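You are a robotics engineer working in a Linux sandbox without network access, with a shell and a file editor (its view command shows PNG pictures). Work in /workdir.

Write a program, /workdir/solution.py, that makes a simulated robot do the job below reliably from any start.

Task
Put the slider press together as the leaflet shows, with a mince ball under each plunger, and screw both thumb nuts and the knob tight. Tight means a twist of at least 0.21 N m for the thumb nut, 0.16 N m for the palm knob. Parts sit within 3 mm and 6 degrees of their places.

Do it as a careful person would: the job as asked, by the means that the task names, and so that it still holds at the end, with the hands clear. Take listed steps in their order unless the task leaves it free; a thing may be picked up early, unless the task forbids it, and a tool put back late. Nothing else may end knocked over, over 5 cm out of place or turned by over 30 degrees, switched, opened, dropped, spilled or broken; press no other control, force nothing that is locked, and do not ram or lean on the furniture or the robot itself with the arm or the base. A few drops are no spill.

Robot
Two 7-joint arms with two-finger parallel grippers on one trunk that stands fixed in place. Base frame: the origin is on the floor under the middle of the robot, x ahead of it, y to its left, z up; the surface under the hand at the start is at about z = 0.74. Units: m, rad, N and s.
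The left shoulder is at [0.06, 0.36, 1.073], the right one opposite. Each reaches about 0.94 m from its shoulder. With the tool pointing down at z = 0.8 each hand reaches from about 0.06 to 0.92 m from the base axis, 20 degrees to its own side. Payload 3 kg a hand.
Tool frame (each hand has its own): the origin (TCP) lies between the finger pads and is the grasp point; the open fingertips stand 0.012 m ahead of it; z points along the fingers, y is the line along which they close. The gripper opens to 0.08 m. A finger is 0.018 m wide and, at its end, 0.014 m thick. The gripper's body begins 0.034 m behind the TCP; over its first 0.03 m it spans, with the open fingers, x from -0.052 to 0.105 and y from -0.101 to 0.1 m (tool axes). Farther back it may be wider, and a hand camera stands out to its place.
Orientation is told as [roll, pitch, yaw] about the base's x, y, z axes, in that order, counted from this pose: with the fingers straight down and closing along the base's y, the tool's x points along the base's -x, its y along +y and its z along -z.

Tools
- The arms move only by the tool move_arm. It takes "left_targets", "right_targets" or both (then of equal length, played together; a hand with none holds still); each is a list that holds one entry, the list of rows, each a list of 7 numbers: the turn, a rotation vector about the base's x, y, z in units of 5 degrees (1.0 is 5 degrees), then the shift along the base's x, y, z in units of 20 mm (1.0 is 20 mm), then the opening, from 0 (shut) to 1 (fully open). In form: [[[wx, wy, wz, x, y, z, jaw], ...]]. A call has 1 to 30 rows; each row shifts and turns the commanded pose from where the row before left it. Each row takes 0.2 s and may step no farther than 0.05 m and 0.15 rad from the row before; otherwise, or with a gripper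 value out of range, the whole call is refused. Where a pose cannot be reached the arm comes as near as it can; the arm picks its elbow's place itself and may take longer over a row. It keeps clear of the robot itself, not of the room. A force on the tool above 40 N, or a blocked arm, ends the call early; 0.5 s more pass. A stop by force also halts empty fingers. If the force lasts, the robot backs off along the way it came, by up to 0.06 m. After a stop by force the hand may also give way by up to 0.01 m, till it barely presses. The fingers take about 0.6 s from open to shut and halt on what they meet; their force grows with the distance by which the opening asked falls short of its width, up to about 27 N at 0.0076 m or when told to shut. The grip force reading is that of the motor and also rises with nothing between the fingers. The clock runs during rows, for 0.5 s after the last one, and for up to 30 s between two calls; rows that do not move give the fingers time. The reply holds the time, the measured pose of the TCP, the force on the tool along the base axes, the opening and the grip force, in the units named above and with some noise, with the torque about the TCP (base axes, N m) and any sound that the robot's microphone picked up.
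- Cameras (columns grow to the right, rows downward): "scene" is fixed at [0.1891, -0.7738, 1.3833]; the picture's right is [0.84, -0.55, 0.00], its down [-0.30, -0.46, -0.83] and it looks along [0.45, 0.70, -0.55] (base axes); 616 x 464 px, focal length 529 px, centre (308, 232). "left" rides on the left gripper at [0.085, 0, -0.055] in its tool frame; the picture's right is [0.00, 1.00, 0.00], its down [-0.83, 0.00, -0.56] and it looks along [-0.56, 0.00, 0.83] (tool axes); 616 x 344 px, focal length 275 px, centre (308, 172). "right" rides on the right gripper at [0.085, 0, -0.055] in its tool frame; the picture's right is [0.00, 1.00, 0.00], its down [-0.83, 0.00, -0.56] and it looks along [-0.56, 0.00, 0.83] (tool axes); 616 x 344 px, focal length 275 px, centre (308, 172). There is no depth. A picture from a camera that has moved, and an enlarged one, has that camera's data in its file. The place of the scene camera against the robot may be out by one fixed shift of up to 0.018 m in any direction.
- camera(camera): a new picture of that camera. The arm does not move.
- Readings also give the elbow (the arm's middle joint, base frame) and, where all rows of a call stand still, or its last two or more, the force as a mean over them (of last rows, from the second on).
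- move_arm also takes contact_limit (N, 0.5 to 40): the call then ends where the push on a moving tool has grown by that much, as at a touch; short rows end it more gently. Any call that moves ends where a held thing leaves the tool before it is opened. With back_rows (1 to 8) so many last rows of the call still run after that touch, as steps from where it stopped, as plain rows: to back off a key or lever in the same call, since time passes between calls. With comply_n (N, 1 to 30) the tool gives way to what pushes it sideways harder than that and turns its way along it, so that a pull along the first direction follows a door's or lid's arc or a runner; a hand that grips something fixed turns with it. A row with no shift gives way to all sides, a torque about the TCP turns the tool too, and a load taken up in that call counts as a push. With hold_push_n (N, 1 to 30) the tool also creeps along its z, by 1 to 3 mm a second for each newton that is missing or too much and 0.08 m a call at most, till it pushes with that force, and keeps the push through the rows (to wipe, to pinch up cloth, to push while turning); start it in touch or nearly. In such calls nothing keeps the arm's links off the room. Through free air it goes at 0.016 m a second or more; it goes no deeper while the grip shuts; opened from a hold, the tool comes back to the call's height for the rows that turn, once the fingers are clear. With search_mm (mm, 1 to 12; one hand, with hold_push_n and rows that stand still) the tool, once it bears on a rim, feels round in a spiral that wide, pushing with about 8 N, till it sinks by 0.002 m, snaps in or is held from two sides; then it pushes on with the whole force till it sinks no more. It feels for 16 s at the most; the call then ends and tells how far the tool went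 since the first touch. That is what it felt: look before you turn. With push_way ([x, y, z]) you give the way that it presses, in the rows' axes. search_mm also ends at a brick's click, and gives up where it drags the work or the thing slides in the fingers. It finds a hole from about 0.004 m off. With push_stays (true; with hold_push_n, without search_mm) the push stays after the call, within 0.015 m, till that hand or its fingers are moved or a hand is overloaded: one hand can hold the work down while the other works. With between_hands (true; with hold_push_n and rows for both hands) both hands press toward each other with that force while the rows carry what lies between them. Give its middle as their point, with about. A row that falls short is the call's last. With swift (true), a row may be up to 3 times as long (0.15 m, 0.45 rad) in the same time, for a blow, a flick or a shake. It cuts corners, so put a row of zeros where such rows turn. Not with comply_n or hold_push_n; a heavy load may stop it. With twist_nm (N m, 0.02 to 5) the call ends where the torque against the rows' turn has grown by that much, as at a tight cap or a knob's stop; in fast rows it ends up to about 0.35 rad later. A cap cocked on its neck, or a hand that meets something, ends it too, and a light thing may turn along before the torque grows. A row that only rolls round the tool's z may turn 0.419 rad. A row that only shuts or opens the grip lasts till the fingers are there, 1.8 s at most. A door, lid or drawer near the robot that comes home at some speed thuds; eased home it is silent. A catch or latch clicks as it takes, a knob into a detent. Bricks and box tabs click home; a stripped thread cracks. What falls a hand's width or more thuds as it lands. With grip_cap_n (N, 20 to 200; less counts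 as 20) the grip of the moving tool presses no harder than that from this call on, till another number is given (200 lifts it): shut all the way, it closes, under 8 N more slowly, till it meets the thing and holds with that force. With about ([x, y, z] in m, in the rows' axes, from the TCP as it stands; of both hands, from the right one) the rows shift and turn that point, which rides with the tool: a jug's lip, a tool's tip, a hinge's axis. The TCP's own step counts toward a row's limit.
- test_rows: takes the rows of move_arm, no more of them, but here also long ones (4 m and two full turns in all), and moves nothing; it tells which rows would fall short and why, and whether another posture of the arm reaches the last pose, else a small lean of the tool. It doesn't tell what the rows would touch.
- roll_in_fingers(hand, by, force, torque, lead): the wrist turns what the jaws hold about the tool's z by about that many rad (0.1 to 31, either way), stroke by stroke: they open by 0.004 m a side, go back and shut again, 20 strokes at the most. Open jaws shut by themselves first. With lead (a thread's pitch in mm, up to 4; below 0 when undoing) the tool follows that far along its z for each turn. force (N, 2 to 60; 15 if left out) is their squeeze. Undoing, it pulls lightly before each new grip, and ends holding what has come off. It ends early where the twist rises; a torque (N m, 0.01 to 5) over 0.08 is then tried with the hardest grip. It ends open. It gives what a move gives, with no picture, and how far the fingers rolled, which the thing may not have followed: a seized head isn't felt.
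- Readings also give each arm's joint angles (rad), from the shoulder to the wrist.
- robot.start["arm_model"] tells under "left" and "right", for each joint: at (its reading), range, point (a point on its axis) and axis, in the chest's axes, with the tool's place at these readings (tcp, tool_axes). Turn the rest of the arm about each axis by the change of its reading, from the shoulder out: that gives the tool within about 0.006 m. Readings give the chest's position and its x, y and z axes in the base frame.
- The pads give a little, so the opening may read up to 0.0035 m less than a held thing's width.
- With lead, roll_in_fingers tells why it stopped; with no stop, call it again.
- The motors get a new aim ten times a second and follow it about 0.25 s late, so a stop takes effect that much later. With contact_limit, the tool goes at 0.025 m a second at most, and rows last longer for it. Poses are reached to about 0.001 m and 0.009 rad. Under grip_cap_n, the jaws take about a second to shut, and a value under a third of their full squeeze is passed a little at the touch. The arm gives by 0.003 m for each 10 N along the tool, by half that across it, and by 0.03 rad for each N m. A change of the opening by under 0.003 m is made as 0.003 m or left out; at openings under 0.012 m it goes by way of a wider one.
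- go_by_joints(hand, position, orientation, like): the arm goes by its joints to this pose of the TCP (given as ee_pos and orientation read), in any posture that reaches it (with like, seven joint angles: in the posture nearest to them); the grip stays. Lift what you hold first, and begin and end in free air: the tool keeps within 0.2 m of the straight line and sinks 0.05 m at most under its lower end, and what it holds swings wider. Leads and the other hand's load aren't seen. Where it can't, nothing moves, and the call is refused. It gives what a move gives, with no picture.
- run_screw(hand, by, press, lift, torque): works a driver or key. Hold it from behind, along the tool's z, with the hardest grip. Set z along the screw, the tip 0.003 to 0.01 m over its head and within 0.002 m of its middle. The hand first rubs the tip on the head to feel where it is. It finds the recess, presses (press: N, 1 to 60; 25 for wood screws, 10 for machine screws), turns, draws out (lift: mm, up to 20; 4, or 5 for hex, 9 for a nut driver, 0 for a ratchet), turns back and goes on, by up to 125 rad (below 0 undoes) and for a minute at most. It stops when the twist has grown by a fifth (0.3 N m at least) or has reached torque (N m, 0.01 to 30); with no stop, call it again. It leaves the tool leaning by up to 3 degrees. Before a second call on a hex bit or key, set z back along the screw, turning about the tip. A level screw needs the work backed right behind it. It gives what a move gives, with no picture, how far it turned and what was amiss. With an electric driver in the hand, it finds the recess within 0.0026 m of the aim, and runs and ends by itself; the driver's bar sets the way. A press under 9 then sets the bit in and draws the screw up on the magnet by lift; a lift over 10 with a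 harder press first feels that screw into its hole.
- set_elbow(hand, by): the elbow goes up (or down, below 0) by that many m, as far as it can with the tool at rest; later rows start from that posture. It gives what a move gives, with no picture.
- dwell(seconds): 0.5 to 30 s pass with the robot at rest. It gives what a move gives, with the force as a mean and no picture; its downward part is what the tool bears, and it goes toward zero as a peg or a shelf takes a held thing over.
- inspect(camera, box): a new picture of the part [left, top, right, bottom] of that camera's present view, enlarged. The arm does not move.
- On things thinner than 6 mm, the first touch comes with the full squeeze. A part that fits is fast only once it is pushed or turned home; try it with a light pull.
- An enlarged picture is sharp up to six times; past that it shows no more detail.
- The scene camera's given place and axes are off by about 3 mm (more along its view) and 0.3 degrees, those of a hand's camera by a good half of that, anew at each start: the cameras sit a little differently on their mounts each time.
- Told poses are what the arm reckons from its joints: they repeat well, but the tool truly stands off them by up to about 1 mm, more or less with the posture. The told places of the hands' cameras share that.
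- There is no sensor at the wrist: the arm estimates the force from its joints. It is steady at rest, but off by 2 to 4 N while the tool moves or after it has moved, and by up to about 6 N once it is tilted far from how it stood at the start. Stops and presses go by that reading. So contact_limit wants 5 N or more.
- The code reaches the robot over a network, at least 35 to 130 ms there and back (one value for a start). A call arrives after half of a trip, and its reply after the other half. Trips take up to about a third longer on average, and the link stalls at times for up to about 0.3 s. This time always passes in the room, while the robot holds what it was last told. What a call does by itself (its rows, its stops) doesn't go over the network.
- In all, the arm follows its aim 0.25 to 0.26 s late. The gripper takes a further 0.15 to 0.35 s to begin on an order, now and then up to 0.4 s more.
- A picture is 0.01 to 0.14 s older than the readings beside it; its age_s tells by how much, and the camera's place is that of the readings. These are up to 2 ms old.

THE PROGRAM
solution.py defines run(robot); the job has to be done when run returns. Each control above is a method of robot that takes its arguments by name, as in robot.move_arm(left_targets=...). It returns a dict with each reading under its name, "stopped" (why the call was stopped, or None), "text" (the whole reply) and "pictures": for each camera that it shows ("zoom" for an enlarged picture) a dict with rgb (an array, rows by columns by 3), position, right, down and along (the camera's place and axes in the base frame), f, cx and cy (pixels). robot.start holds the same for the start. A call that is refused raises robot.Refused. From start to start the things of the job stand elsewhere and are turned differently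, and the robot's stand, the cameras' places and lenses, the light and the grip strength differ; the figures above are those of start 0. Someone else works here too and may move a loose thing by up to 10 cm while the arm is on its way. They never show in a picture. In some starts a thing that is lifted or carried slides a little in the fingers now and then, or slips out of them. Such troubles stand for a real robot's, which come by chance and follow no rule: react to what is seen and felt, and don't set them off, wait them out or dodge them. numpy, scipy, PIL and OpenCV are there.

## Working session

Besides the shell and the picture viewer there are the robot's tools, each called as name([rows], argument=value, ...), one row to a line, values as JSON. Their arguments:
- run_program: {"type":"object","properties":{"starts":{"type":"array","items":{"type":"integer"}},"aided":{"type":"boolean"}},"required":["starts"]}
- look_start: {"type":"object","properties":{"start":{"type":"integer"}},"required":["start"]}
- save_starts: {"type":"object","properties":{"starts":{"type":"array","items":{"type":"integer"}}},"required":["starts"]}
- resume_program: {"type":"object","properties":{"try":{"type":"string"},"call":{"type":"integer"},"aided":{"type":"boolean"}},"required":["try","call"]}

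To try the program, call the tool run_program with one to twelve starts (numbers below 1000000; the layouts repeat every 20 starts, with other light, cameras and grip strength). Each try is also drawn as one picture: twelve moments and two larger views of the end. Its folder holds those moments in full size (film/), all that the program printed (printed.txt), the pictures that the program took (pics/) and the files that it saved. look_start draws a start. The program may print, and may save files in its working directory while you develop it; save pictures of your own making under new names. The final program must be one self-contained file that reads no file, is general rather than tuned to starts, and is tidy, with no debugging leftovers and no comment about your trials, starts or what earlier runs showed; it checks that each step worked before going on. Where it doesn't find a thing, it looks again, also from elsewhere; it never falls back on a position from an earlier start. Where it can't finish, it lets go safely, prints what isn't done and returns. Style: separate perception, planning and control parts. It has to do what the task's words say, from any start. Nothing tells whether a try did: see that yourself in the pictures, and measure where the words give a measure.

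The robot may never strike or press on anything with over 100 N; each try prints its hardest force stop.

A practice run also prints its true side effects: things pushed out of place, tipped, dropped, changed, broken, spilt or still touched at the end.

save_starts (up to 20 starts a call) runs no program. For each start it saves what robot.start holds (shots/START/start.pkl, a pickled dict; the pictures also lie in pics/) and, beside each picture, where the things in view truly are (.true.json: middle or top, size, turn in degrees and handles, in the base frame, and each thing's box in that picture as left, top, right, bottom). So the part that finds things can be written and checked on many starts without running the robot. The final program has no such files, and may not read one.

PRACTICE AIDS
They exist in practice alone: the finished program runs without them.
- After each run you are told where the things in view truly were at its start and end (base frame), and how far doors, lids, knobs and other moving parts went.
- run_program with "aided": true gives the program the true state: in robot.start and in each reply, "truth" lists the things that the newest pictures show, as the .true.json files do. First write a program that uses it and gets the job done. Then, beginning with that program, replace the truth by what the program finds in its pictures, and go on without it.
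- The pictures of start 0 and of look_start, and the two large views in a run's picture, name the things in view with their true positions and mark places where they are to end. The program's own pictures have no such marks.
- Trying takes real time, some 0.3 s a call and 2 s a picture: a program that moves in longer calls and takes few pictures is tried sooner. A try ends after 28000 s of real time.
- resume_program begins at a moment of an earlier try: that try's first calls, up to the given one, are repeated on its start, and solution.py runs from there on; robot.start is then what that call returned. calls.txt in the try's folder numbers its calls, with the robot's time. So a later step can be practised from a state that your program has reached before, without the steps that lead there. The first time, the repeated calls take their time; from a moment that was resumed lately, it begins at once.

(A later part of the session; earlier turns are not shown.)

```bash
cd /workdir && cat src/90_job.py src/75_looking.py src/55_finding.py && cat dev/sl1.py && cat dev/ed.py
```

```text
# ======================================================================================
# The job
# ======================================================================================

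class Job:
    MOST_MOVES, MOST_MISHAPS_IN_A_ROW = 120, 9

    def __init__(self, robot):
        link = Link(robot)
        self.arms = [Arm(link, hand) for hand in HANDS]
        self.steps, self.done = leaflet_steps(), []
        self.handler, self.surveys = None, 0

    def steps_left(self):
        return [left for step in self.steps if (left := [place for place in step if place not in self.done])]

    def free_hands(self):
        """Puts down what a hand still holds, and takes both hands up out of the way."""
        for arm in self.arms:
            if arm.load and arm.holds_load():
                self.handler.lift(arm)
                self.handler.put_down(arm)
            arm.load = None
            if arm.reading("grasp_force") > 1.5:
                arm.set_fingers(opening_to_leave(arm.gap))
            if self.handler:
                self.handler.send_to_rest(arm)

    def take_stock(self):
        """Looks the table over, and looks closely at each part that has turned up somewhere new."""
        self.free_hands()
        for arm in self.arms:
            arm.want_opening(FULL_OPENING)
        self.surveys += 1
        scene, guesses = survey(self.arms, self.handler and self.handler.scene, self.done, self.surveys - 1)
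        self.handler = Handler(self.arms, scene)
        places = self.steps_left()[0]
        for guess in guesses + [Thing(place.kind, place.pose(scene.base)) for place in places]:
            is_new = all(np.linalg.norm(guess.middle - thing.middle) > 0.025 for thing in scene.loose)
            if guess in scene.loose or is_new and scene.missing(guess.kind):
                self.handler.study(guess)
        for thing, place in product(scene.loose, places):
            if place.kind not in THREADS and place.holds(scene.base, thing):
                scene.loose.remove(thing)
                self.done.append(place)

    def advance(self):
        """Fits the next part, or moves one so that the work can go on."""
        handler, steps = self.handler, self.steps_left()
        planner, kind = handler.planner(), steps[0][0].kind
        if not any(thing.kind is kind for thing in handler.scene.loose):
            raise Mishap(f"no {kind.name} was found")
        if fitting := planner.begun_fitting(steps[0]):
            handler.fit(*fitting)
        elif move := planner.next_clearing() or planner.next_rescue(steps):
            handler.park(*move)
        elif fitting := planner.next_fitting(steps[0]):
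            handler.fit(*fitting)
        elif move := planner.next_detour(steps[0]):
            handler.park(*move)
        else:
            for arm in self.arms:
                arm.reach.failed.clear()
            raise Mishap(f"no hand can bring a {kind.name} to its place")

    def work(self):
        mishaps, in_doubt = 0, True
        for _ in range(self.MOST_MOVES):
            if not self.steps_left() or mishaps >= self.MOST_MISHAPS_IN_A_ROW:
                return
            filled = len(self.done)
            try:
                (self.take_stock if in_doubt else self.advance)()
                in_doubt = False
            except Mishap as mishap:
                print(f"Looking again: {mishap}.")
                mishaps, in_doubt = mishaps + 1, True
            if len(self.done) > filled:
                mishaps = 0


def run(robot):
    job = Job(robot)
    job.work()
    for _ in range(3):
        try:
            job.free_hands()
            break
        except Mishap as mishap:
            print(f"The hands are not at rest: {mishap}.")
    missing = [f"{len(step)} x {step[0].kind.name}" for step in job.steps_left()]
    print("Not fitted: " + ", ".join(missing) if missing else "The press is put together.")


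# ======================================================================================
# Control: looking the table over
# ======================================================================================

def sweep(arms, variant):
    """Pictures of the whole table from both hands; each variant looks from other places."""
    ahead, aside, yaw = [(0.0, 0.0, 0.0), (0.07, -0.05, 25.0), (0.03, 0.04, -25.0)][variant % 3]
    axes, views = tool_axes(yaw * DEG, 10 * DEG), []
    for sides, xs in (((0.36, -0.12), (0.55, 0.40, 0.26)), ((0.12, -0.42), (0.26, 0.40, 0.55))):
        for x in xs:
            eyes = [np.array([x + ahead, y + aside, 1.16]) for y in sides]
            move_both(arms, [aimed_at(arm.mount, eye, 0, axes) for arm, eye in zip(arms, eyes)])
            views += [arm.glance() for arm in arms]
    move_both(arms, [arm.reach.rest for arm in arms])
    return views


def calibrate_camera(arm, base):
    """Looks at the base from several sides to find how the hand's camera sits."""
    extent = base.apply(box_corners(np.array([[-0.12, -0.05, 0], [0.12, 0.05, 0.02]])))
    views = []
    for yaw, lean, length in ((-55, 0, 0.29), (0, 0, 0.29), (55, 0, 0.29), (0, 25, 0.29), (0, 0, 0.42)):
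        pose = arm.reach.within(aimed_at(arm.mount, base.apply(BASE_TOP * UP), length, tool_axes(yaw * DEG, lean * DEG)))
        arm.swing_elbow_for([pose])
        arm.move(pose)
        views.append(arm.close_up(extent))
    arm.swing_elbow_for([arm.reach.rest])
    arm.move(arm.reach.rest)
    correction, fit = calibrate(views, BASE.body, base.at_height(TABLE_Z))
    if fit.support < 0.4:
        raise Mishap(f"the {arm.hand} camera could not be calibrated on the base")
    arm.correction, arm.calibrated = correction, True


def find_press(finder, earlier, done):
    press = press_with(done)
    found = earlier and finder.confirm(Thing(press, earlier.base)) or finder.find(press, 1)
    if not found:
        raise Mishap("the base was not found")
    return found[0].pose


def survey(arms, earlier, done, variant):
    """Looks the table over. Returns the scene, and guesses at the parts that need a closer look."""
    views, room = sweep(arms, variant), earlier and earlier.room
    if not all(arm.calibrated for arm in arms):
        base = find_press(Finder(views, room), earlier, done)
        for arm in arms:
            if not arm.calibrated:
                calibrate_camera(arm, base)
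        for view in views:
            view.camera = view.told @ arms[HANDS.index(view.hand)].correction
    finder = Finder(views, room)
    scene = Scene(finder.room, find_press(finder, earlier, done), finder.props, [], done)
    scene.loose = [same for thing in (earlier.loose if earlier else ()) for same in finder.confirm(thing)]
    lost = [kind for kind in CLEAREST_FIRST if scene.missing(kind)]
    found = [thing for kind in lost for thing in finder.find(kind, scene.missing(kind))]
    scene.loose += found
    guesses = found if earlier else []
    return scene, guesses + [guess for kind in lost if kind.round and (earlier or scene.missing(kind))
                             for guess in find_strays(finder.map, scene, kind)]


@dataclass
class Room:
    """What stands still: the table's top (its middle and half sizes) and the leaflet's foot."""
    table: Pose
    half: np.ndarray
    leaflet: Pose

    def is_open(self, xy, margin=0.012):
        """Which spots lie on the table, and not under or behind the leaflet."""
        def local(pose):
            return (xy - pose.p[:2]) @ pose.R[:2, :2]

        area = np.all(np.abs(local(self.table)) < self.half - margin, -1)
        if self.leaflet is not None:
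            back, aside = np.moveaxis(local(self.leaflet), -1, 0)
            area &= (back < -0.005) | (np.abs(aside) > LEAFLET_WIDTH / 2 + 0.005)
        return area


def find_room(table_map):
    green = table_map.layer("green", 0.0)
    patches, _ = ndimage.label(cv2.erode(np.uint8(green > 0.6), np.ones((7, 7), np.uint8)))
    top = patches == np.argmax(np.bincount(patches.ravel())[1:]) + 1
    middle, size, angle = cv2.minAreaRect(np.float32(table_map.xy[top]))
    yaw = wrap(angle * DEG, np.pi / 2)
    size = np.array(size if abs(wrap(angle * DEG - yaw, np.pi)) < 0.1 else size[::-1])
    room = Room(upright(*middle, TABLE_Z, yaw), size / 2 + 3 * table_map.CELL, None)
    half = LEAFLET_WIDTH / MM / 2
    score, yaws = table_map.pattern(
        1 - green, [(0, 60, -half, half)],
        [(-20, 0, -half, half), (0, 50, half, half + 60), (0, 50, -half - 60, -half)], np.arange(-45, 46, 2.5) * DEG)
    for place, _, cell in table_map.peaks(score * room.is_open(table_map.xy, 0.05), 0.55, 1, 1):
        room.leaflet = upright(*place, TABLE_Z, yaws[cell])
    return room


def turning(axis, about, pose):
    """The twist that turns the pose about a line through the point."""
    return np.concatenate([np.cross(axis, pose.p - about), axis])


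def fit_part(views, thing, reach, lift=1.2 * MM, spins=1, tilt=0.0):
    """Fits a thing that rests on something; lift and tilt tell how far off these may be.

    A spring's wire only fits at the right spin about its axis, so that many spins are tried.
    """
    kind, pose = thing.kind, thing.pose
    twists, spreads = list(SLIDE_AND_LIFT), [0.05, 0.05, lift]
    lying = abs(pose.axis[2]) < 0.9
    if lying or not kind.round:
        twists.append(turning(UP, thing.middle, pose))
        spreads.append(0.2)
    if lying:
        twists.append(turning(unit(np.cross(UP, pose.axis)), thing.middle, pose))
        spreads.append(0.1)
    elif tilt:
        twists += [turning(axis, thing.middle, pose) for axis in np.eye(3)[:2]]
        spreads += [tilt, tilt]
    if kind is SPRING:
        twists.append(turning(pose.axis, pose.p, pose))
        spreads.append(0.6)
    starts = [pose @ upright(0, 0, 0, 2 * np.pi * k / spins) for k in range(spins if kind is SPRING else 1)]
    return max((fit_body(views, kind.body, start, twists, spreads, reach) for start in starts),
               key=lambda fit: fit.support)


FARTHEST = 0.98
CLEAREST_FIRST = (BAR, DISC, PLUNGER, RING, BUSH, KNOB, BALL, NUT, SPRING)


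class Finder:
    """Lists the things that a map shows: colours suggest them and their edges bear them out."""

    def __init__(self, views, room=None):
        self.views, self.map = views, TableMap(views)
        self.room = room or find_room(self.map)
        self.area = self.room.is_open(self.map.xy) & (np.linalg.norm(self.map.xy, axis=-1) < FARTHEST)
        self.props = []
        self.props = [prop for kind in (PLATE, STAND) for cue in self._cues(kind)
                      for prop in self._suggestions(kind, cue, 1)]

    def leave_out(self, thing, margin=0.010):
        outline = cv2.convexHull(np.float32((thing.cloud()[:, :2] - self.map.low) / self.map.CELL))
        patch = cv2.fillConvexPoly(np.zeros(self.area.shape, np.uint8), np.int32(outline[:, 0, ::-1]), 1)
        self.area &= ndimage.distance_transform_edt(patch == 0) * self.map.CELL > margin

    def find(self, kind, count):
        doubtful = kind in (NUT, SPRING)
        found = []
        for cue in self._cues(kind) if count else ():
            fits = [self._fit(thing) for thing in self._suggestions(kind, cue, count - len(found) + 2 * doubtful)]
            for fit in sorted(fits, key=lambda fit: -fit.support)[:count - len(found)]:
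                if fit.support > (0.43 if doubtful else 0.25):
                    found.append(Thing(kind, fit.pose))
                    self.leave_out(found[-1])
            if len(found) == count:
                break
        return found

    def confirm(self, thing):
        """The thing in a list if it still stands where it did, else an empty list."""
        fit = self._fit(thing)
        if fit.support < 0.35:
            return []
        self.leave_out(Thing(thing.kind, fit.pose))
        return [Thing(thing.kind, fit.pose)]

    def _fit(self, thing):
        views = sorted((v for v in self.views if v.shows(v.project(thing.middle)[0], 10)),
                       key=lambda v: np.linalg.norm(v.eye - thing.middle))
        views = [v for v in views if v.hand == views[0].hand][:3]
        fit = fit_part(views, thing, 7 * MM, spins=5)
        return replace(fit, pose=fit.pose.at_height(thing.pose.p[2])) if thing.pose.tilt < 1 * DEG else fit

    def _suggestions(self, kind, cue, count):
        score, yaws, least, rest = cue
        apart = max(0.04, 0.9 * np.ptp(kind.body.cloud[:, 0]))
        peaks = self.map.peaks(np.where(self.area, score, -9), least, apart, count)
        return [Thing(kind, upright(*place, rest_height([*place, 0], self.props), yaws[cell]) @ rest)
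                for place, _, cell in peaks]

    def _cues(self, kind):
        """For each way that the kind may rest: scores, directions, the least score, the pose."""
        m, standing, any_yaw = self.map, Pose(), np.zeros(self.area.shape)
        if kind.name == BASE.name:
            yield *m.strip(m.layer("black", 0.016), 320, 100, 15, step=3), 0.3, standing
        elif kind is BAR:
            yield *m.strip(m.layer("steel", 0.014), 310, 36, 12, step=3), 0.45, standing
        elif kind is STAND:
            yield *m.strip(m.layer("warm", 0.008), 130, 44, 12), 0.55, standing
        elif kind is PLATE:
            yield m.spot("steel", 12, (0, 90), (100, 115)), any_yaw, 0.6, standing
        elif kind is DISC:
            yield m.spot("white", 12, (0, 24), (30, 38)), any_yaw, 0.6, standing
        elif kind is PLUNGER:
            yield m.spot("purple", 12, (0, 24), (31, 38)), any_yaw, 0.4, standing
        elif kind is BALL:
            yield m.spot("warm", 22, (0, 18), (28, 36)), any_yaw, 0.6, standing
        elif kind is KNOB:
            spot, light = m.spot("warm", 28, (0, 19), (29, 37)), m.ring_mean(m.layer("light", 0.028), 0, 14)
            yield np.where(spot > 0.75, spot - light, 0), any_yaw, 0.95, standing
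        elif kind is BUSH:
            yield m.spot("brass", 21, (5, 13), (19, 25)), any_yaw, 0.3, standing
        elif kind is NUT:
            yield m.spot("black", 17, (0, 15), (21, 28)), any_yaw, 0.4, standing
        elif kind is RING:
            steel, light = m.layer("steel", 0.066), m.layer("light", 0.066)
            rim = m.ring_mean(steel, 27.5, 29.5) - m.ring_mean(steel, 33, 37)
            hollow = m.ring_mean(light, 27.5, 29.5) - m.ring_mean(light, 18, 24)
            yield np.minimum(rim, 1.5 * hollow), any_yaw, 0.3, standing
        elif kind is SPRING:
            column = np.min([m.spot("busy", z, (0, 12), (18, 30)) for z in (20, 40, 60, 80, 92)], 0)
            yield column, any_yaw, 0.26, standing
            busy = m.ring_mean(m.layer("busy", 0.015), 0, 4)
            solid = cv2.erode(busy, np.uint8(kernel(0, 6 * MM, m.CELL) > 0))
            yield *m.strip(solid, 86, 12, 14), 0.12, Pose([-0.049, 0, 0.012], turn([0, np.pi / 2, 0]))
from fits import *
import multiprocessing as mp
def moved(v0,v1,pts):
    """pts in the tool's frame"""
    pts=pts[v0.shows(v0.project(v0.tool.apply(pts))[0],6)]
    cam=v0.tool.inverse()@v0.camera
    pts=(pts[:,None]+np.array([[x,y,0] for x in (-.6,0,.6) for y in (-.6,0,.6)])*MM@cam.R.T).reshape(-1,3)[::max(1,len(pts)//300)]
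    def grads(v,p):
        g=v.edge_tones; gx,gy=cv2.Sobel(g,cv2.CV_32F,1,0),cv2.Sobel(g,cv2.CV_32F,0,1)
        J=np.dstack([(gx*gx-gy*gy).sum(2),(2*gx*gy).sum(2)]); J/= (np.linalg.norm(J,axis=2,keepdims=True)+.03)
        return sample(J,v.project(v.tool.apply(p.reshape(-1,3)))[0].reshape(*p.shape[:-1],2))
    line=np.arange(-4,4.1,.25); grid=np.array([[x,y,0] for x in line for y in line])*MM
    a=grads(v0,pts[None])[0]; b=grads(v1,pts[None]+(grid@cam.R.T)[:,None])
    sc=(a*b).sum((1,2))/np.sqrt((a*a).sum()*(b*b).sum((1,2))+1e-9)
    k=sc.argmax(); return sc[len(grid)//2],sc[k],grid[k,:2]/MM
def one(d):
    D=pickle.load(open(d+'/fits.pkl','rb')); out=[]; ref=None; last=None; F=D['fits']
    for i,f in enumerate(F):
        tag,kind=(f['name'].split()+[''])[:2]
        if tag=='part': ref=None
        if tag!='held': continue
        vi=f['views'][0]
        if ref is None or ref[0]==vi:
            v=toview(D['views'][vi]); ref=(vi,v,v.tool.local(f['pts'][0])); continue
        if vi==last: continue
        last=vi; v=toview(D['views'][vi]); s0,s1,sh=moved(ref[1],v,ref[2])
        slid=i+1<len(F) and F[i+1]['name'].startswith('found')
        mv=np.linalg.norm(F[i+slid]['end'][0]-f['start'][0])/MM
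        out.append((d[-2:],i,kind,s0,s1,sh,slid,mv))
    return out
if __name__=='__main__':
    with mp.Pool(2) as p: A=sum(p.map(one,sorted(glob.glob('/workdir/runs/039_start*'))),[])
    pickle.dump(A,open('/tmp/sl1.pkl','wb'))
    for k in sorted({a[2] for a in A}):
        B=[a for a in A if a[2]==k and not a[6]]; print(k,len(B),'zero',np.percentile([a[3] for a in B],[0,5,50]).round(2),'shift',np.percentile([np.linalg.norm(a[5]) for a in B],[50,90,100]).round(2))
    for a in A:
        if a[6] or np.linalg.norm(a[5])>.6: print(a[0],a[1],a[2],'%.2f %.2f'%a[3:5],a[5],'SLID' if a[6] else '','%.1f'%a[7])
def sub(path, old, new, n=1):
    path='/workdir/'+path; s=open(path).read(); assert s.count(old)>=1, (path, old); open(path,'w').write(s.replace(old,new,n))
def cut(path, start, end, new=''):
    path='/workdir/'+path; s=open(path).read(); a=s.index(start); b=s.index(end,a) if end else len(s); open(path,'w').write(s[:a]+new+s[b:])
C='src/70_control.py'; H='src/80_handling.py'; M='src/58_measuring.py'; P='src/60_planning.py'; CH='src/62_choosing.py'; J='src/90_job.py'; F='src/55_finding.py'; L='src/75_looking.py'; K='src/30_parts.py'
```

```bash
cd /workdir && cat src/40_edges.py dev/trace.py
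```

```text
# ======================================================================================
# Perception: pictures, and fitting a model's edges to them
# ======================================================================================

def camera_pose(picture):
    """The camera's pose; its R has the columns right, down and along."""
    axes = np.stack([picture["right"], picture["down"], picture["along"]], 1)
    return Pose(picture["position"], Rotation.from_matrix(axes).as_matrix())


def hidden_by(things, points, eye):
    hidden = np.zeros(len(points), bool)
    for thing in things:
        hidden |= thing.kind.body.hides(thing.pose.local(points), thing.pose.local(eye))
    return hidden


class View:
    """One picture from a hand's camera, with the poses of the camera and of the tool."""

    def __init__(self, picture, hand, mount, gap, correction):
        self.told = camera_pose(picture)
        self.camera = self.told @ correction
        self.f = float(picture["f"])
        self.centre = np.array([picture["cx"], picture["cy"]], float) - 0.5
        self.rgb = np.asarray(picture["rgb"])
        self.hand, self.tool = hand, self.told @ mount.inverse()
        self.covered = np.zeros(self.rgb.shape[:2], np.uint8)
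        self.around = []
        for hull in finger_hulls(gap):
            self.cover(self.tool.apply(hull))

    @property
    def eye(self):
        return self.camera.p

    def project(self, points):
        """Pixel indices and depths of points."""
        local = self.camera.local(points)
        return self.centre + self.f * local[..., :2] / np.maximum(local[..., 2:], 0.01), local[..., 2]

    def rays(self, pixels):
        flat = (np.asarray(pixels, float) - self.centre) / self.f
        return np.concatenate([flat, np.ones(flat.shape[:-1] + (1,))], -1) @ self.camera.R.T

    def on_plane(self, pixels, z):
        rays = self.rays(pixels)
        return self.eye + rays * (z - self.eye[2]) / np.minimum(rays[..., 2:], -1e-3)

    def cover(self, points):
        """Marks what lies behind the convex hull of these points as hidden."""
        outline = cv2.convexHull(np.clip(np.round(self.project(points)[0]), -8000, 8000).astype(np.int32))
        cv2.fillConvexPoly(self.covered, outline, 1)

    def behind(self, thing):
        """The same view with the thing in the way."""
        view = copy.copy(self)
        view.covered = self.covered.copy()
        for shape, offset in thing.kind.body.members:
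            points = thing.pose.apply(shape.cloud() + offset)
            points = points[self.project(points)[1] > 0.01]
            view.cover(points + 1.5 * MM * unit(points - thing.middle))
        return view

    def among(self, things):
        """The same view with these things known to stand about."""
        view = copy.copy(self)
        view.around = things
        return view

    def unhidden(self, points):
        return ~hidden_by(self.around, points, self.eye)

    def shows(self, pixels, border=2):
        height, width = self.covered.shape
        u, v = np.moveaxis(np.round(pixels).astype(int), -1, 0)
        inside = (u >= border) & (u < width - border) & (v >= border) & (v < height - border)
        return inside & (self.covered[np.clip(v, 0, height - 1), np.clip(u, 0, width - 1)] == 0)

    def tones(self, blur):
        """The picture on a scale where an edge in the shade counts nearly as one in the light."""
        return np.log(cv2.GaussianBlur(self.rgb.astype(np.float32), (0, 0), blur) + 25)

    @cached_property
    def edge_tones(self):
        return self.tones(0.8)


def sample(image, pixels, how=cv2.INTER_LINEAR):
    pixels = pixels.astype(np.float32)
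    return cv2.remap(image, pixels[..., 0], pixels[..., 1], how, borderMode=cv2.BORDER_REPLICATE)


class EdgeHits:
    """For each visible edge point of a body: the picture's edges across it, within reach.

    offsets are in m at the point's depth, and slopes tells how a point's shift changes them.
    """
    KEPT = 6
    HALF_STRENGTH = 0.035

    def __init__(self, view, body, pose, reach):
        points, tangents = body.visible_edges(pose.local(view.eye))
        points, tangents = pose.apply(points), tangents @ pose.R.T
        pixels, depths = view.project(points)
        seen = view.shows(pixels) & (depths > 0.03) & view.unhidden(points)
        self.view, self.points = view, points[seen]
        self.pixels, depths, tangents = pixels[seen], depths[seen], tangents[seen]
        along = unit(view.project(self.points + 1e-5 * tangents)[0] - self.pixels)
        self.across = np.stack([-along[:, 1], along[:, 0]], 1)
        self.pixel_size = depths / view.f
        lean = np.sum(self.across * (self.pixels - view.centre), 1) / view.f
        self.slopes = np.column_stack([self.across, -lean]) @ view.camera.R.T
        self.offsets = self.strengths = np.zeros((0, self.KEPT))
        if len(self.points):
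            self._search(along, reach)

    def _search(self, along, reach):
        size = np.median(self.pixel_size)
        span = int(np.clip(reach / size, 4, 90))
        steps = np.arange(-span, span + 0.25, 0.5)
        lines = self.pixels[:, None] + steps[None, :, None] * self.across[:, None]
        tones = self.view.edge_tones
        beside = np.clip(0.3 * MM / size, 0.7, 2.0) * along[:, None]
        profile = sum(sample(tones, lines + k * beside, cv2.INTER_CUBIC) for k in (-1, 0, 1)) / 3
        slope = np.sqrt(np.mean((profile[:, 2:] - profile[:, :-2]) ** 2, -1))
        before, middle, after = slope[:, :-2], slope[:, 1:-1], slope[:, 2:]
        peak = (middle > before) & (middle >= after) & self.view.shows(lines[:, 2:-2], 1)
        fine = 0.25 * (before - after) / np.minimum(before - 2 * middle + after, -1e-9)
        strength = np.where(peak, middle ** 2 / (middle ** 2 + self.HALF_STRENGTH ** 2), 0)
        strength *= 0.7 + 0.3 * middle / (middle.max(1, keepdims=True) + 1e-9)
        best = np.argsort(-strength, 1)[:, :self.KEPT]
        offsets = steps[2:-2] + np.clip(fine, -0.25, 0.25)
        self.offsets = np.take_along_axis(offsets, best, 1) * self.pixel_size[:, None]
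        self.strengths = np.take_along_axis(strength, best, 1)

    def twist_slopes(self, origin):
        """How the offsets change with a twist (shift, turn) of the body about origin."""
        return np.hstack([self.slopes, np.cross(self.points - origin, self.slopes)])


def best_shift(hits, slopes, reach):
    """The shift along two directions at which most edge points meet an edge, and its score."""
    offsets, strengths = (np.vstack([getattr(h, n) for h in hits]) for n in ("offsets", "strengths"))
    thin = slice(None, None, max(1, len(slopes) // 250))
    width = max(reach / 10, np.median(np.concatenate([h.pixel_size for h in hits])) * 0.7)
    line = np.arange(-reach, reach + 1e-9, width)
    grid = np.stack(np.meshgrid(line, line), -1).reshape(-1, 2)
    misses = offsets[None, thin] - (grid @ slopes[thin].T)[..., None]
    scores = (strengths[thin] * np.exp(-0.5 * (misses / width) ** 2)).max(2).mean(1)
    return grid[np.argmax(scores)]


def solve_edges(hits, slopes, spreads, past, widths):
    """Robust least squares for the parameters' step; each width narrows the choice of edges.

    spreads are the parameters' prior spreads and past how far they have gone already.
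    Returns the step and the share of the edge points that then lie on an edge.
    """
    offsets, strengths = (np.vstack([getattr(h, n) for h in hits]) for n in ("offsets", "strengths"))
    grain = np.concatenate([h.pixel_size for h in hits])
    rows, step = np.arange(len(slopes)), np.zeros(len(spreads))
    for width in widths:
        width = np.maximum(width, 0.6 * grain)
        for _ in range(3):
            misses = offsets - (slopes @ step)[:, None]
            fits = strengths * np.exp(-0.5 * (misses / width[:, None]) ** 2)
            choice = fits.argmax(1)
            weights = fits[rows, choice] / (3 * width) ** 2
            normal = slopes.T @ (weights[:, None] * slopes) + np.diag(spreads ** -2.0)
            pull = slopes.T @ (weights * offsets[rows, choice]) - past / spreads ** 2
            step = np.linalg.solve(normal, pull)
    near = np.abs(offsets - (slopes @ step)[:, None]) < np.maximum(0.35 * MM, grain)[:, None]
    return step, float(np.mean((strengths * near).max(1)))


@dataclass
class Fit:
    pose: Pose
    support: float
    count: int


SLIDE = np.eye(6)[:2]
SLIDE_AND_LIFT = np.eye(6)[:3]
SLIDE_AND_YAW = np.eye(6)[[0, 1, 5]]


def fit_body(views, body, pose, twists=SLIDE, spreads=None, reach=4 * MM):
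    """Moves the body by the given twists till its edges lie on the pictures' edges.

    The first two twists are searched over the whole reach first.
    """
    twists = np.asarray(twists, float)
    spreads = np.full(len(twists), 0.05) if spreads is None else np.asarray(spreads, float)
    past, support = np.zeros(len(twists)), 0.0
    for stage, (span, widths) in enumerate([(1.5 * reach, None),
                                            (max(reach / 2, 2 * MM), [0.8 * MM, 0.5 * MM, 0.3 * MM]),
                                            (1.2 * MM, [0.3 * MM, 0.2 * MM, 0.12 * MM])]):
        hits = [EdgeHits(view, body, pose, span) for view in views]
        slopes = np.vstack([np.zeros((0, 6))] + [h.twist_slopes(pose.p) for h in hits]) @ twists.T
        if len(slopes) < 15:
            return Fit(pose, 0.0, len(slopes))
        if stage == 0:
            step = np.concatenate([best_shift(hits, slopes[:, :2], reach), np.zeros(len(twists) - 2)])
        else:
            step, support = solve_edges(hits, slopes, spreads, past, widths)
        past += step
        pose = pose.twisted(step @ twists)
    return Fit(pose, support, len(slopes))


def calibrate(views, body, pose):
    """Finds how the camera sits on its mount, from views of one upright body from several sides.

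    The arm may stand a little off in each view. Returns the camera's correction and the body's fit.
    """
    spreads = np.array([0.05, 0.05, 0.3, 1.7 * MM, 1.7 * MM, 2.5 * MM] + [0.2 * DEG] * 3 + [0.4 * MM] * 3 * len(views))
    poses = [fit_body([view], body, pose, SLIDE_AND_YAW, reach=8 * MM).pose for view in views]
    past, correction, support = np.zeros(len(spreads)), Pose(), 0.0
    for widths in (None, [0.5 * MM, 0.3 * MM], [0.3 * MM, 0.15 * MM]):
        hits = [EdgeHits(view, body, pose if widths else own, 2 * MM) for view, own in zip(views, poses)]
        if widths is None:
            for h, own in zip(hits, poses):
                moved = own.apply(pose.local(h.points)) - h.points
                h.offsets = h.offsets * 0 + np.sum(h.slopes * moved, 1)[:, None]
        slopes = np.vstack([np.hstack([h.twist_slopes(pose.p) @ SLIDE_AND_YAW.T,
                                       -h.twist_slopes(h.view.eye) @ np.kron(np.eye(2), h.view.camera.R),
                                       np.kron(which, -h.slopes)])
                            for h, which in zip(hits, np.eye(len(views)))])
        step, support = solve_edges(hits, slopes, spreads, past, widths or [5 * MM, 1 * MM])
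        past += step
        pose = pose.twisted(step[:3] @ SLIDE_AND_YAW)
        correction = correction @ Pose(step[3:6], turn(step[6:9]))
        for view, off in zip(views, past[9:].reshape(-1, 3)):
            view.camera = (view.told @ correction).shifted(off)
    return correction, Fit(pose, support, len(slopes))



# ---- dev tracing (not part of the final program) ----
import pickle, traceback, re, time
np.set_printoptions(precision=1, suppress=True, linewidth=200)
_T = dict(n=0, clock=0, views=[], fits=[], truth={}, surveys=[], studies=[])
_log = open('trace.txt', 'w')
def T(*a): print('[%d %.0f]' % (_T['n'], _T['clock']), *a, file=_log, flush=True)
def _mm(v): return np.asarray(v) / MM
def _sh(t): return t.kind.name.split()[-1]
_call = Link.call
def _spy_call(self, name, **k):
    r = _call(self, name, **k); _T['n'] += 1; _T['clock'] = r.get('clock', _T['clock'])
    _T['text'] = ' | '.join(l for l in r['text'].split('\n') if not re.match(r'(left|right)_|chest|clock|stopped', l))[:300]
    if r.get('truth'): _T['truth'] = r['truth']
    if 'left_elbow' in r: _T['ey'] = max(_T.get('ey', 0), r['left_elbow'][1])
    h = k.get('hand') or ('left' if 'left_targets' in k else 'right')
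    heard = [l for l in r['text'].split('\n') if l.startswith('heard')]
    why = re.sub(r'; the commanded pose.*', '', r.get('stopped') or '').replace('the force on the tool changed by as much as was asked', 'TOUCH')
    if name == 'move_arm' and (why or heard or 'contact_limit' in k or (len(k[h + '_targets'][0]) == 1 and not any(k[h + '_targets'][0][0][:6]))) or name in ('roll_in_fingers', 'dwell', 'go_by_joints'):
        T('   ', name[:4], h[0], _mm(r[h + '_ee_pos']) - [0, 0, 740], 'F', np.array(r[h + '_ft_force']), 'Tz%.2f' % r[h + '_ft_torque'][2], 'gap%.1f gf%.0f' % (r[h + '_finger_gap'] / MM, r[h + '_grasp_force']), why, *heard,
          *[l for l in r['text'].split('\n') if l.startswith(('fingers', 'strokes'))], *(['q', np.array(r[h + '_joint angles'])] if name[0] == 'r' else []))
    if name == 'test_rows' and 'every row is in reach' not in r['text']: T('    TEST', r['text'][:400].replace('\n', ' | '))
    return r
Link.call = _spy_call
_fb = fit_body
def fit_body(views, body, pose, *a, **k):
    f = _fb(views, body, pose, *a, **k); f.dbg = (views, body, pose); return f
def _note(tag, f, name, pose=None):
    if not _T.get('on') or not f.dbg[0]: return
    views, body, start = f.dbg; pose = pose or f.pose; Rt = views[-1].tool.R
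    T('    fit#%d' % len(_T['fits']), tag, name, 'sup%.2f n%d' % (f.support, f.count), 'd', _mm((pose.p - start.p) @ Rt), 'rot', rotvec_of(shortest_turn(start.axis, pose.axis) if 'spring' in name else pose.R @ start.R.T) @ Rt / DEG)
    _T['fits'].append(dict(name=tag + ' ' + name, call=_T['n'], start=(start.p, start.R), end=(pose.p, pose.R), views=[_keep(v) for v in views],
                           pts=[(lambda p: p[v.unhidden(p)])(pose.apply(body.visible_edges(pose.local(v.eye))[0])).astype(np.float32) for v in views]))
def replace(o, _r=replace, **k):
    n = _r(o, **k)
    if hasattr(o, 'dbg'): n.dbg = o.dbg
    return n
_fp, _fh, _fl = fit_part, fit_held, fit_landmark
def fit_part(v, t, *a, **k): f = _fp(v, t, *a, **k); _note('part', f, _sh(t)); return f
def fit_held(v, kind, *a, **k): f = _fh(v, kind, *a, **k); _note('held', f, kind.name.split()[-1], v.tool @ f.pose); return f
def fit_landmark(*a, **k): f = _fl(*a, **k); _note('mark', f, ''); return f
def _pack(v): return dict(jpg=cv2.imencode('.jpg', v.rgb, [cv2.IMWRITE_JPEG_QUALITY, 95])[1], cam=(v.camera.p, v.camera.R), f=v.f, centre=v.centre, tool=(v.tool.p, v.tool.R), hand=v.hand, cov=np.packbits(v.covered), call=_T['n'])
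def _keep(v):
    for i, (r, _) in enumerate(_T['views']):
        if r is v.rgb: return i
    _T['views'].append((v.rgb, _pack(v)))
    return len(_T['views']) - 1
def _wrap(cls, name, before=None, after=None):
    old = getattr(cls, name) if cls else globals()[name]
    def new(*a, **k):
        if before: before(*a, **k)
        r = old(*a, **k)
        if after: after(r, *a, **k)
        return r
    setattr(cls, name, new) if cls else globals().update({name: new})
def _sv(r, arms, room, done, *a, **k):
    _T['on'] = True; s, guesses = r
    miss = {q.name.split()[-1]: n - sum(t.kind is q for t in s.loose + s.fitted()) for q, n in PARTS.items()}
    T('SURVEY base', _mm(s.base.p), '%.1f' % (s.base.yaw / DEG), 'missing', {a: b for a, b in miss.items() if b}, [(_sh(t), _mm(t.middle), round(t.pose.tilt / DEG)) for t in s.loose if t.pose.tilt > .1], 'guesses', [(_sh(t), _mm(t.middle).round().astype(int).tolist()) for t in guesses])
    _T['surveys'].append(dict(views=[_pack(v) for v in _T['sweep']], truth=_T['sweep_truth'], done=[(p.kind.name, p.x) for p in done], loose=[(t.kind.name, t.pose.p, t.pose.R) for t in s.loose], base=(s.base.p, s.base.R)))
_wrap(None, 'survey', lambda *a, **k: _T.update(on=False, sweep_truth=[]), _sv)
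_wrap(None, 'sweep', None, lambda r, *a, **k: _T.update(sweep=r))
_wrap(Arm, 'glance', None, lambda r, *a: _T.get('on') or _T['sweep_truth'].extend(_T['truth']))
def _true(name, p):
    c = [t for t in _T['truth'] if t['name'].split()[-1] == name.split()[-1]]
    if not c: return ''
    t = min(c, key=lambda t: np.linalg.norm(t['centre'] - p)); return 'true-%s tilt%s' % (_mm(t['centre'] - p), t['tilt'])
_wrap(Handler, 'take', lambda h, w: T('TAKE', _sh(w.thing), w.reach.hand, _mm(w.pose.p), 'yaw%.0f lean%.0f tilt%.0f' % (tool_yaw(w.grasp) / DEG, lean_of(w.grasp) / DEG, w.pose.tilt / DEG)))
_wrap(Handler, 'insert', lambda h, arm, p: T('INSERT', _sh(p), p.x))
_wrap(Handler, 'put_down', lambda h, arm, p=None: T('PUTDOWN', _sh(arm.load), p and (_mm(p.xy), p.rest)))
_wrap(Handler, 'seated', None, lambda r, h, arm, p, t: T('    SEATED' if r else '    ASTRAY', _sh(p), _true(p.kind.name, Thing(p.kind, p.pose(h.scene.base)).middle)))
_wrap(Handler, 'study', lambda h, g: T('STUDY', _sh(g), _mm(g.middle)), lambda r, h, g: T('    STUDIED', r and (_mm(r.middle), round(r.pose.tilt / DEG), _true(r.kind.name, r.middle))))
_wrap(None, 'identify', None, lambda r, views, sc, g: _T['studies'].append(dict(kind=g.kind.name, guess=(g.pose.p, g.pose.R), views=[_pack(v) for v in views], out=r and (r.pose.p, r.pose.R), call=_T['n'])))
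_wrap(None, 'best_fit', None, lambda r, *a: T('    best sup%.2f n%d tilt%.0f' % (r.support, r.count, r.pose.tilt / DEG)))
def _rel():
    b = [t for t in _T['truth'] if t['name'] == 'mince ball']; r = [t for t in _T['truth'] if t['name'] == 'mould ring']
    return [(_mm(np.subtract(x['centre'], y['centre']))[:2].round().tolist(), y['centre'][1]) for x in b for y in r if np.linalg.norm(np.subtract(x['centre'], y['centre'])) < .02]
_bo = ball_offset
def ball_offset(views, scene, place):
    g = globals(); old = g['fit_body']; keep = []
    g['fit_body'] = lambda *a, **k: keep.append(old(*a, **k)) or keep[-1]
    r = _bo(views, scene, place); g['fit_body'] = old; _note('off', keep[0], 'ball')
    T('    ballOff', _mm(r), 'y%.3f' % place.pose(scene.base).p[1], _rel()); return r
_fi = find_held
def find_held(v, kind, grip):
    _T['on'] = False; f = _fi(v, kind, grip); _T['on'] = True; _note('found', f, kind.name.split()[-1], v.tool @ f.pose); T('    moved', _mm(f.pose.p - grip.p)); return f
_wrap(Arm, 'nip_up', None, lambda r, a, *x: T('    NIP', r))
_wrap(Arm, 'untangle', lambda a: T('    UNTANGLE', a.hand, a.angles))
_wrap(None, 'hole_offset', None, lambda r, *a: T('    hole', _mm(r)))
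_wrap(Linkage, 'swing_for', None, lambda r, l, q, p: T('    SWING', len(r), 'q', q, 'room%.3f' % l.room_along(r[-1] if r else q, p)))
_wrap(Linkage, 'strays', None, lambda r, l, q, p: r and T('    STRAYS', q.round(2).tolist(), [(_mm(x.p).round().tolist(), round(tool_yaw(x) / DEG)) for x in p[::3]]))
_wrap(Arm, 'arrived', None, lambda r, a, end, stopped: r or stopped or T('    SHORT', a.hand, _mm(a.reckoned.p - end.p), 'q', np.array(a.reading('joint angles')), _T['text']))
_wrap(Load, 'follow', None, lambda r, l, f: r and T('    SLID', _mm(l.grip.p), 'tilt%.1f' % (180 - l.grip.tilt / DEG)))
_wrap(Arm, 'line_up', lambda *a, **k: _T.update(n0=_T['n']), lambda r, a, pose, **k: T('    lineup', _T['n'] - _T['n0'], _mm(a.tool.p - pose.p), rotvec_of(a.tool.R @ pose.R.T) / DEG, 'yaw%.0f' % (tool_yaw(pose) / DEG)))
_wrap(Arm, 'feel_down', lambda a, *x, **k: _T.update(p0=a.tool.p), lambda r, a, *x, **k: T('    feel short%.1f drift' % (r / MM), _mm(a.tool.p - _T['p0'])))
_wrap(Arm, 'twist_down', None, lambda r, a, *x, **k: T('    twist short%.1f' % (r / MM)))
_init = Mishap.__init__
def _mis(self, *a): T('MISHAP', *a); _init(self, *a)
Mishap.__init__ = _mis
_run = run
def run(robot):
    try: _run(robot)
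    except Exception: T(traceback.format_exc()); print('CRASH', traceback.format_exc()[-300:])
    finally:
        T('END elbow', _T.get('ey')); pickle.dump(dict(views=[v for _, v in _T['views']], fits=_T['fits'], surveys=_T['surveys'], studies=_T['studies']), open('fits.pkl', 'wb'))
```

```bash
cd /workdir && grep -n "MISHAP\|TAKE bar\|PUTDOWN" runs/039_start71/trace.txt | cut -c1-160 | head -20; cat dev/tr.sh; cat src/60_planning.py | sed -n 1,294p | grep -n "def \|class " 
```

```text
56:[103 151] TAKE bar left [ 432.5 -120.8  740. ] yaw-90 lean15 tilt0
65:[112 165] PUTDOWN bar (array([410., 190.]), 0)
66:[112 165] MISHAP there is no room to put the press bar down
68:[113 167] PUTDOWN bar None
69:[113 167] MISHAP there is no room to put the press bar down
71:[114 168] PUTDOWN bar None
72:[114 168] MISHAP there is no room to put the press bar down
74:[115 170] PUTDOWN bar None
75:[115 170] MISHAP there is no room to put the press bar down
77:[116 171] PUTDOWN bar None
78:[116 171] MISHAP there is no room to put the press bar down
80:[117 173] PUTDOWN bar None
81:[117 173] MISHAP there is no room to put the press bar down
83:[118 174] PUTDOWN bar None
84:[118 174] MISHAP there is no room to put the press bar down
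86:[119 176] PUTDOWN bar None
87:[119 176] MISHAP there is no room to put the press bar down
89:[120 177] PUTDOWN bar None
90:[120 177] MISHAP there is no room to put the press bar down
92:[121 178] PUTDOWN bar None
#!/bin/bash
# usage: tr.sh RUN from to  : trace lines between call numbers
awk -F'[][ ]' -v a=$2 -v b=$3 '$2>=a && $2<=b' /workdir/runs/$1/trace.txt | sed 's/stopped in //; s/  */ /g' | cut -c1-${4:-170}
13:def tool_axes(yaw, lean=0.0):
18:def tool_yaw(tool):
22:def lean_of(tool):
26:def hand_boxes(gap):
36:def hand_corners(gap):
40:def outside_boxes(points, boxes):
45:def outside_wrist(points):
51:def least_distance(outside):
56:class Reach:
61:    def __init__(self, hand):
67:    def wrist(self, tool):
72:    def bearing(self, point):
75:    def twist(self, tool):
79:    def slack(self, tool):
86:    def within(self, tool):
92:    def has_failed_near(self, tool):
96:class Linkage:
99:    def __init__(self, model, chest):
104:    def stand(self, angles):
114:    def follow(self, angles, goal):
121:    def room(self, angles, sway=0.1):
129:    def room_along(self, angles, poses, sway=0.1):
132:    def strays(self, angles, poses):
136:    def swing_for(self, angles, poses):
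153:class Obstacles:
156:    def __init__(self, scene):
163:    def near(self, point, radius):
166:    def hand_clearance(self, reach, tool, gap, ahead=1.0):
175:    def _forearm_clearance(self, reach, tool):
182:    def load_clearance(self, thing):
188:def best_stance(reach, obstacles, tools, gap):
209:def between(reach, a, b, step):
219:def route(reach, obstacles, start, goal, gap, load=None):
225:    def room_at(tool):
229:    def room_along(corners):
260:def aimed_at(mount, point, length, axes):
265:def viewpoints(scene, reach, mount, thing):
282:    def merit(option):
293:def either_side(tool, by):
```

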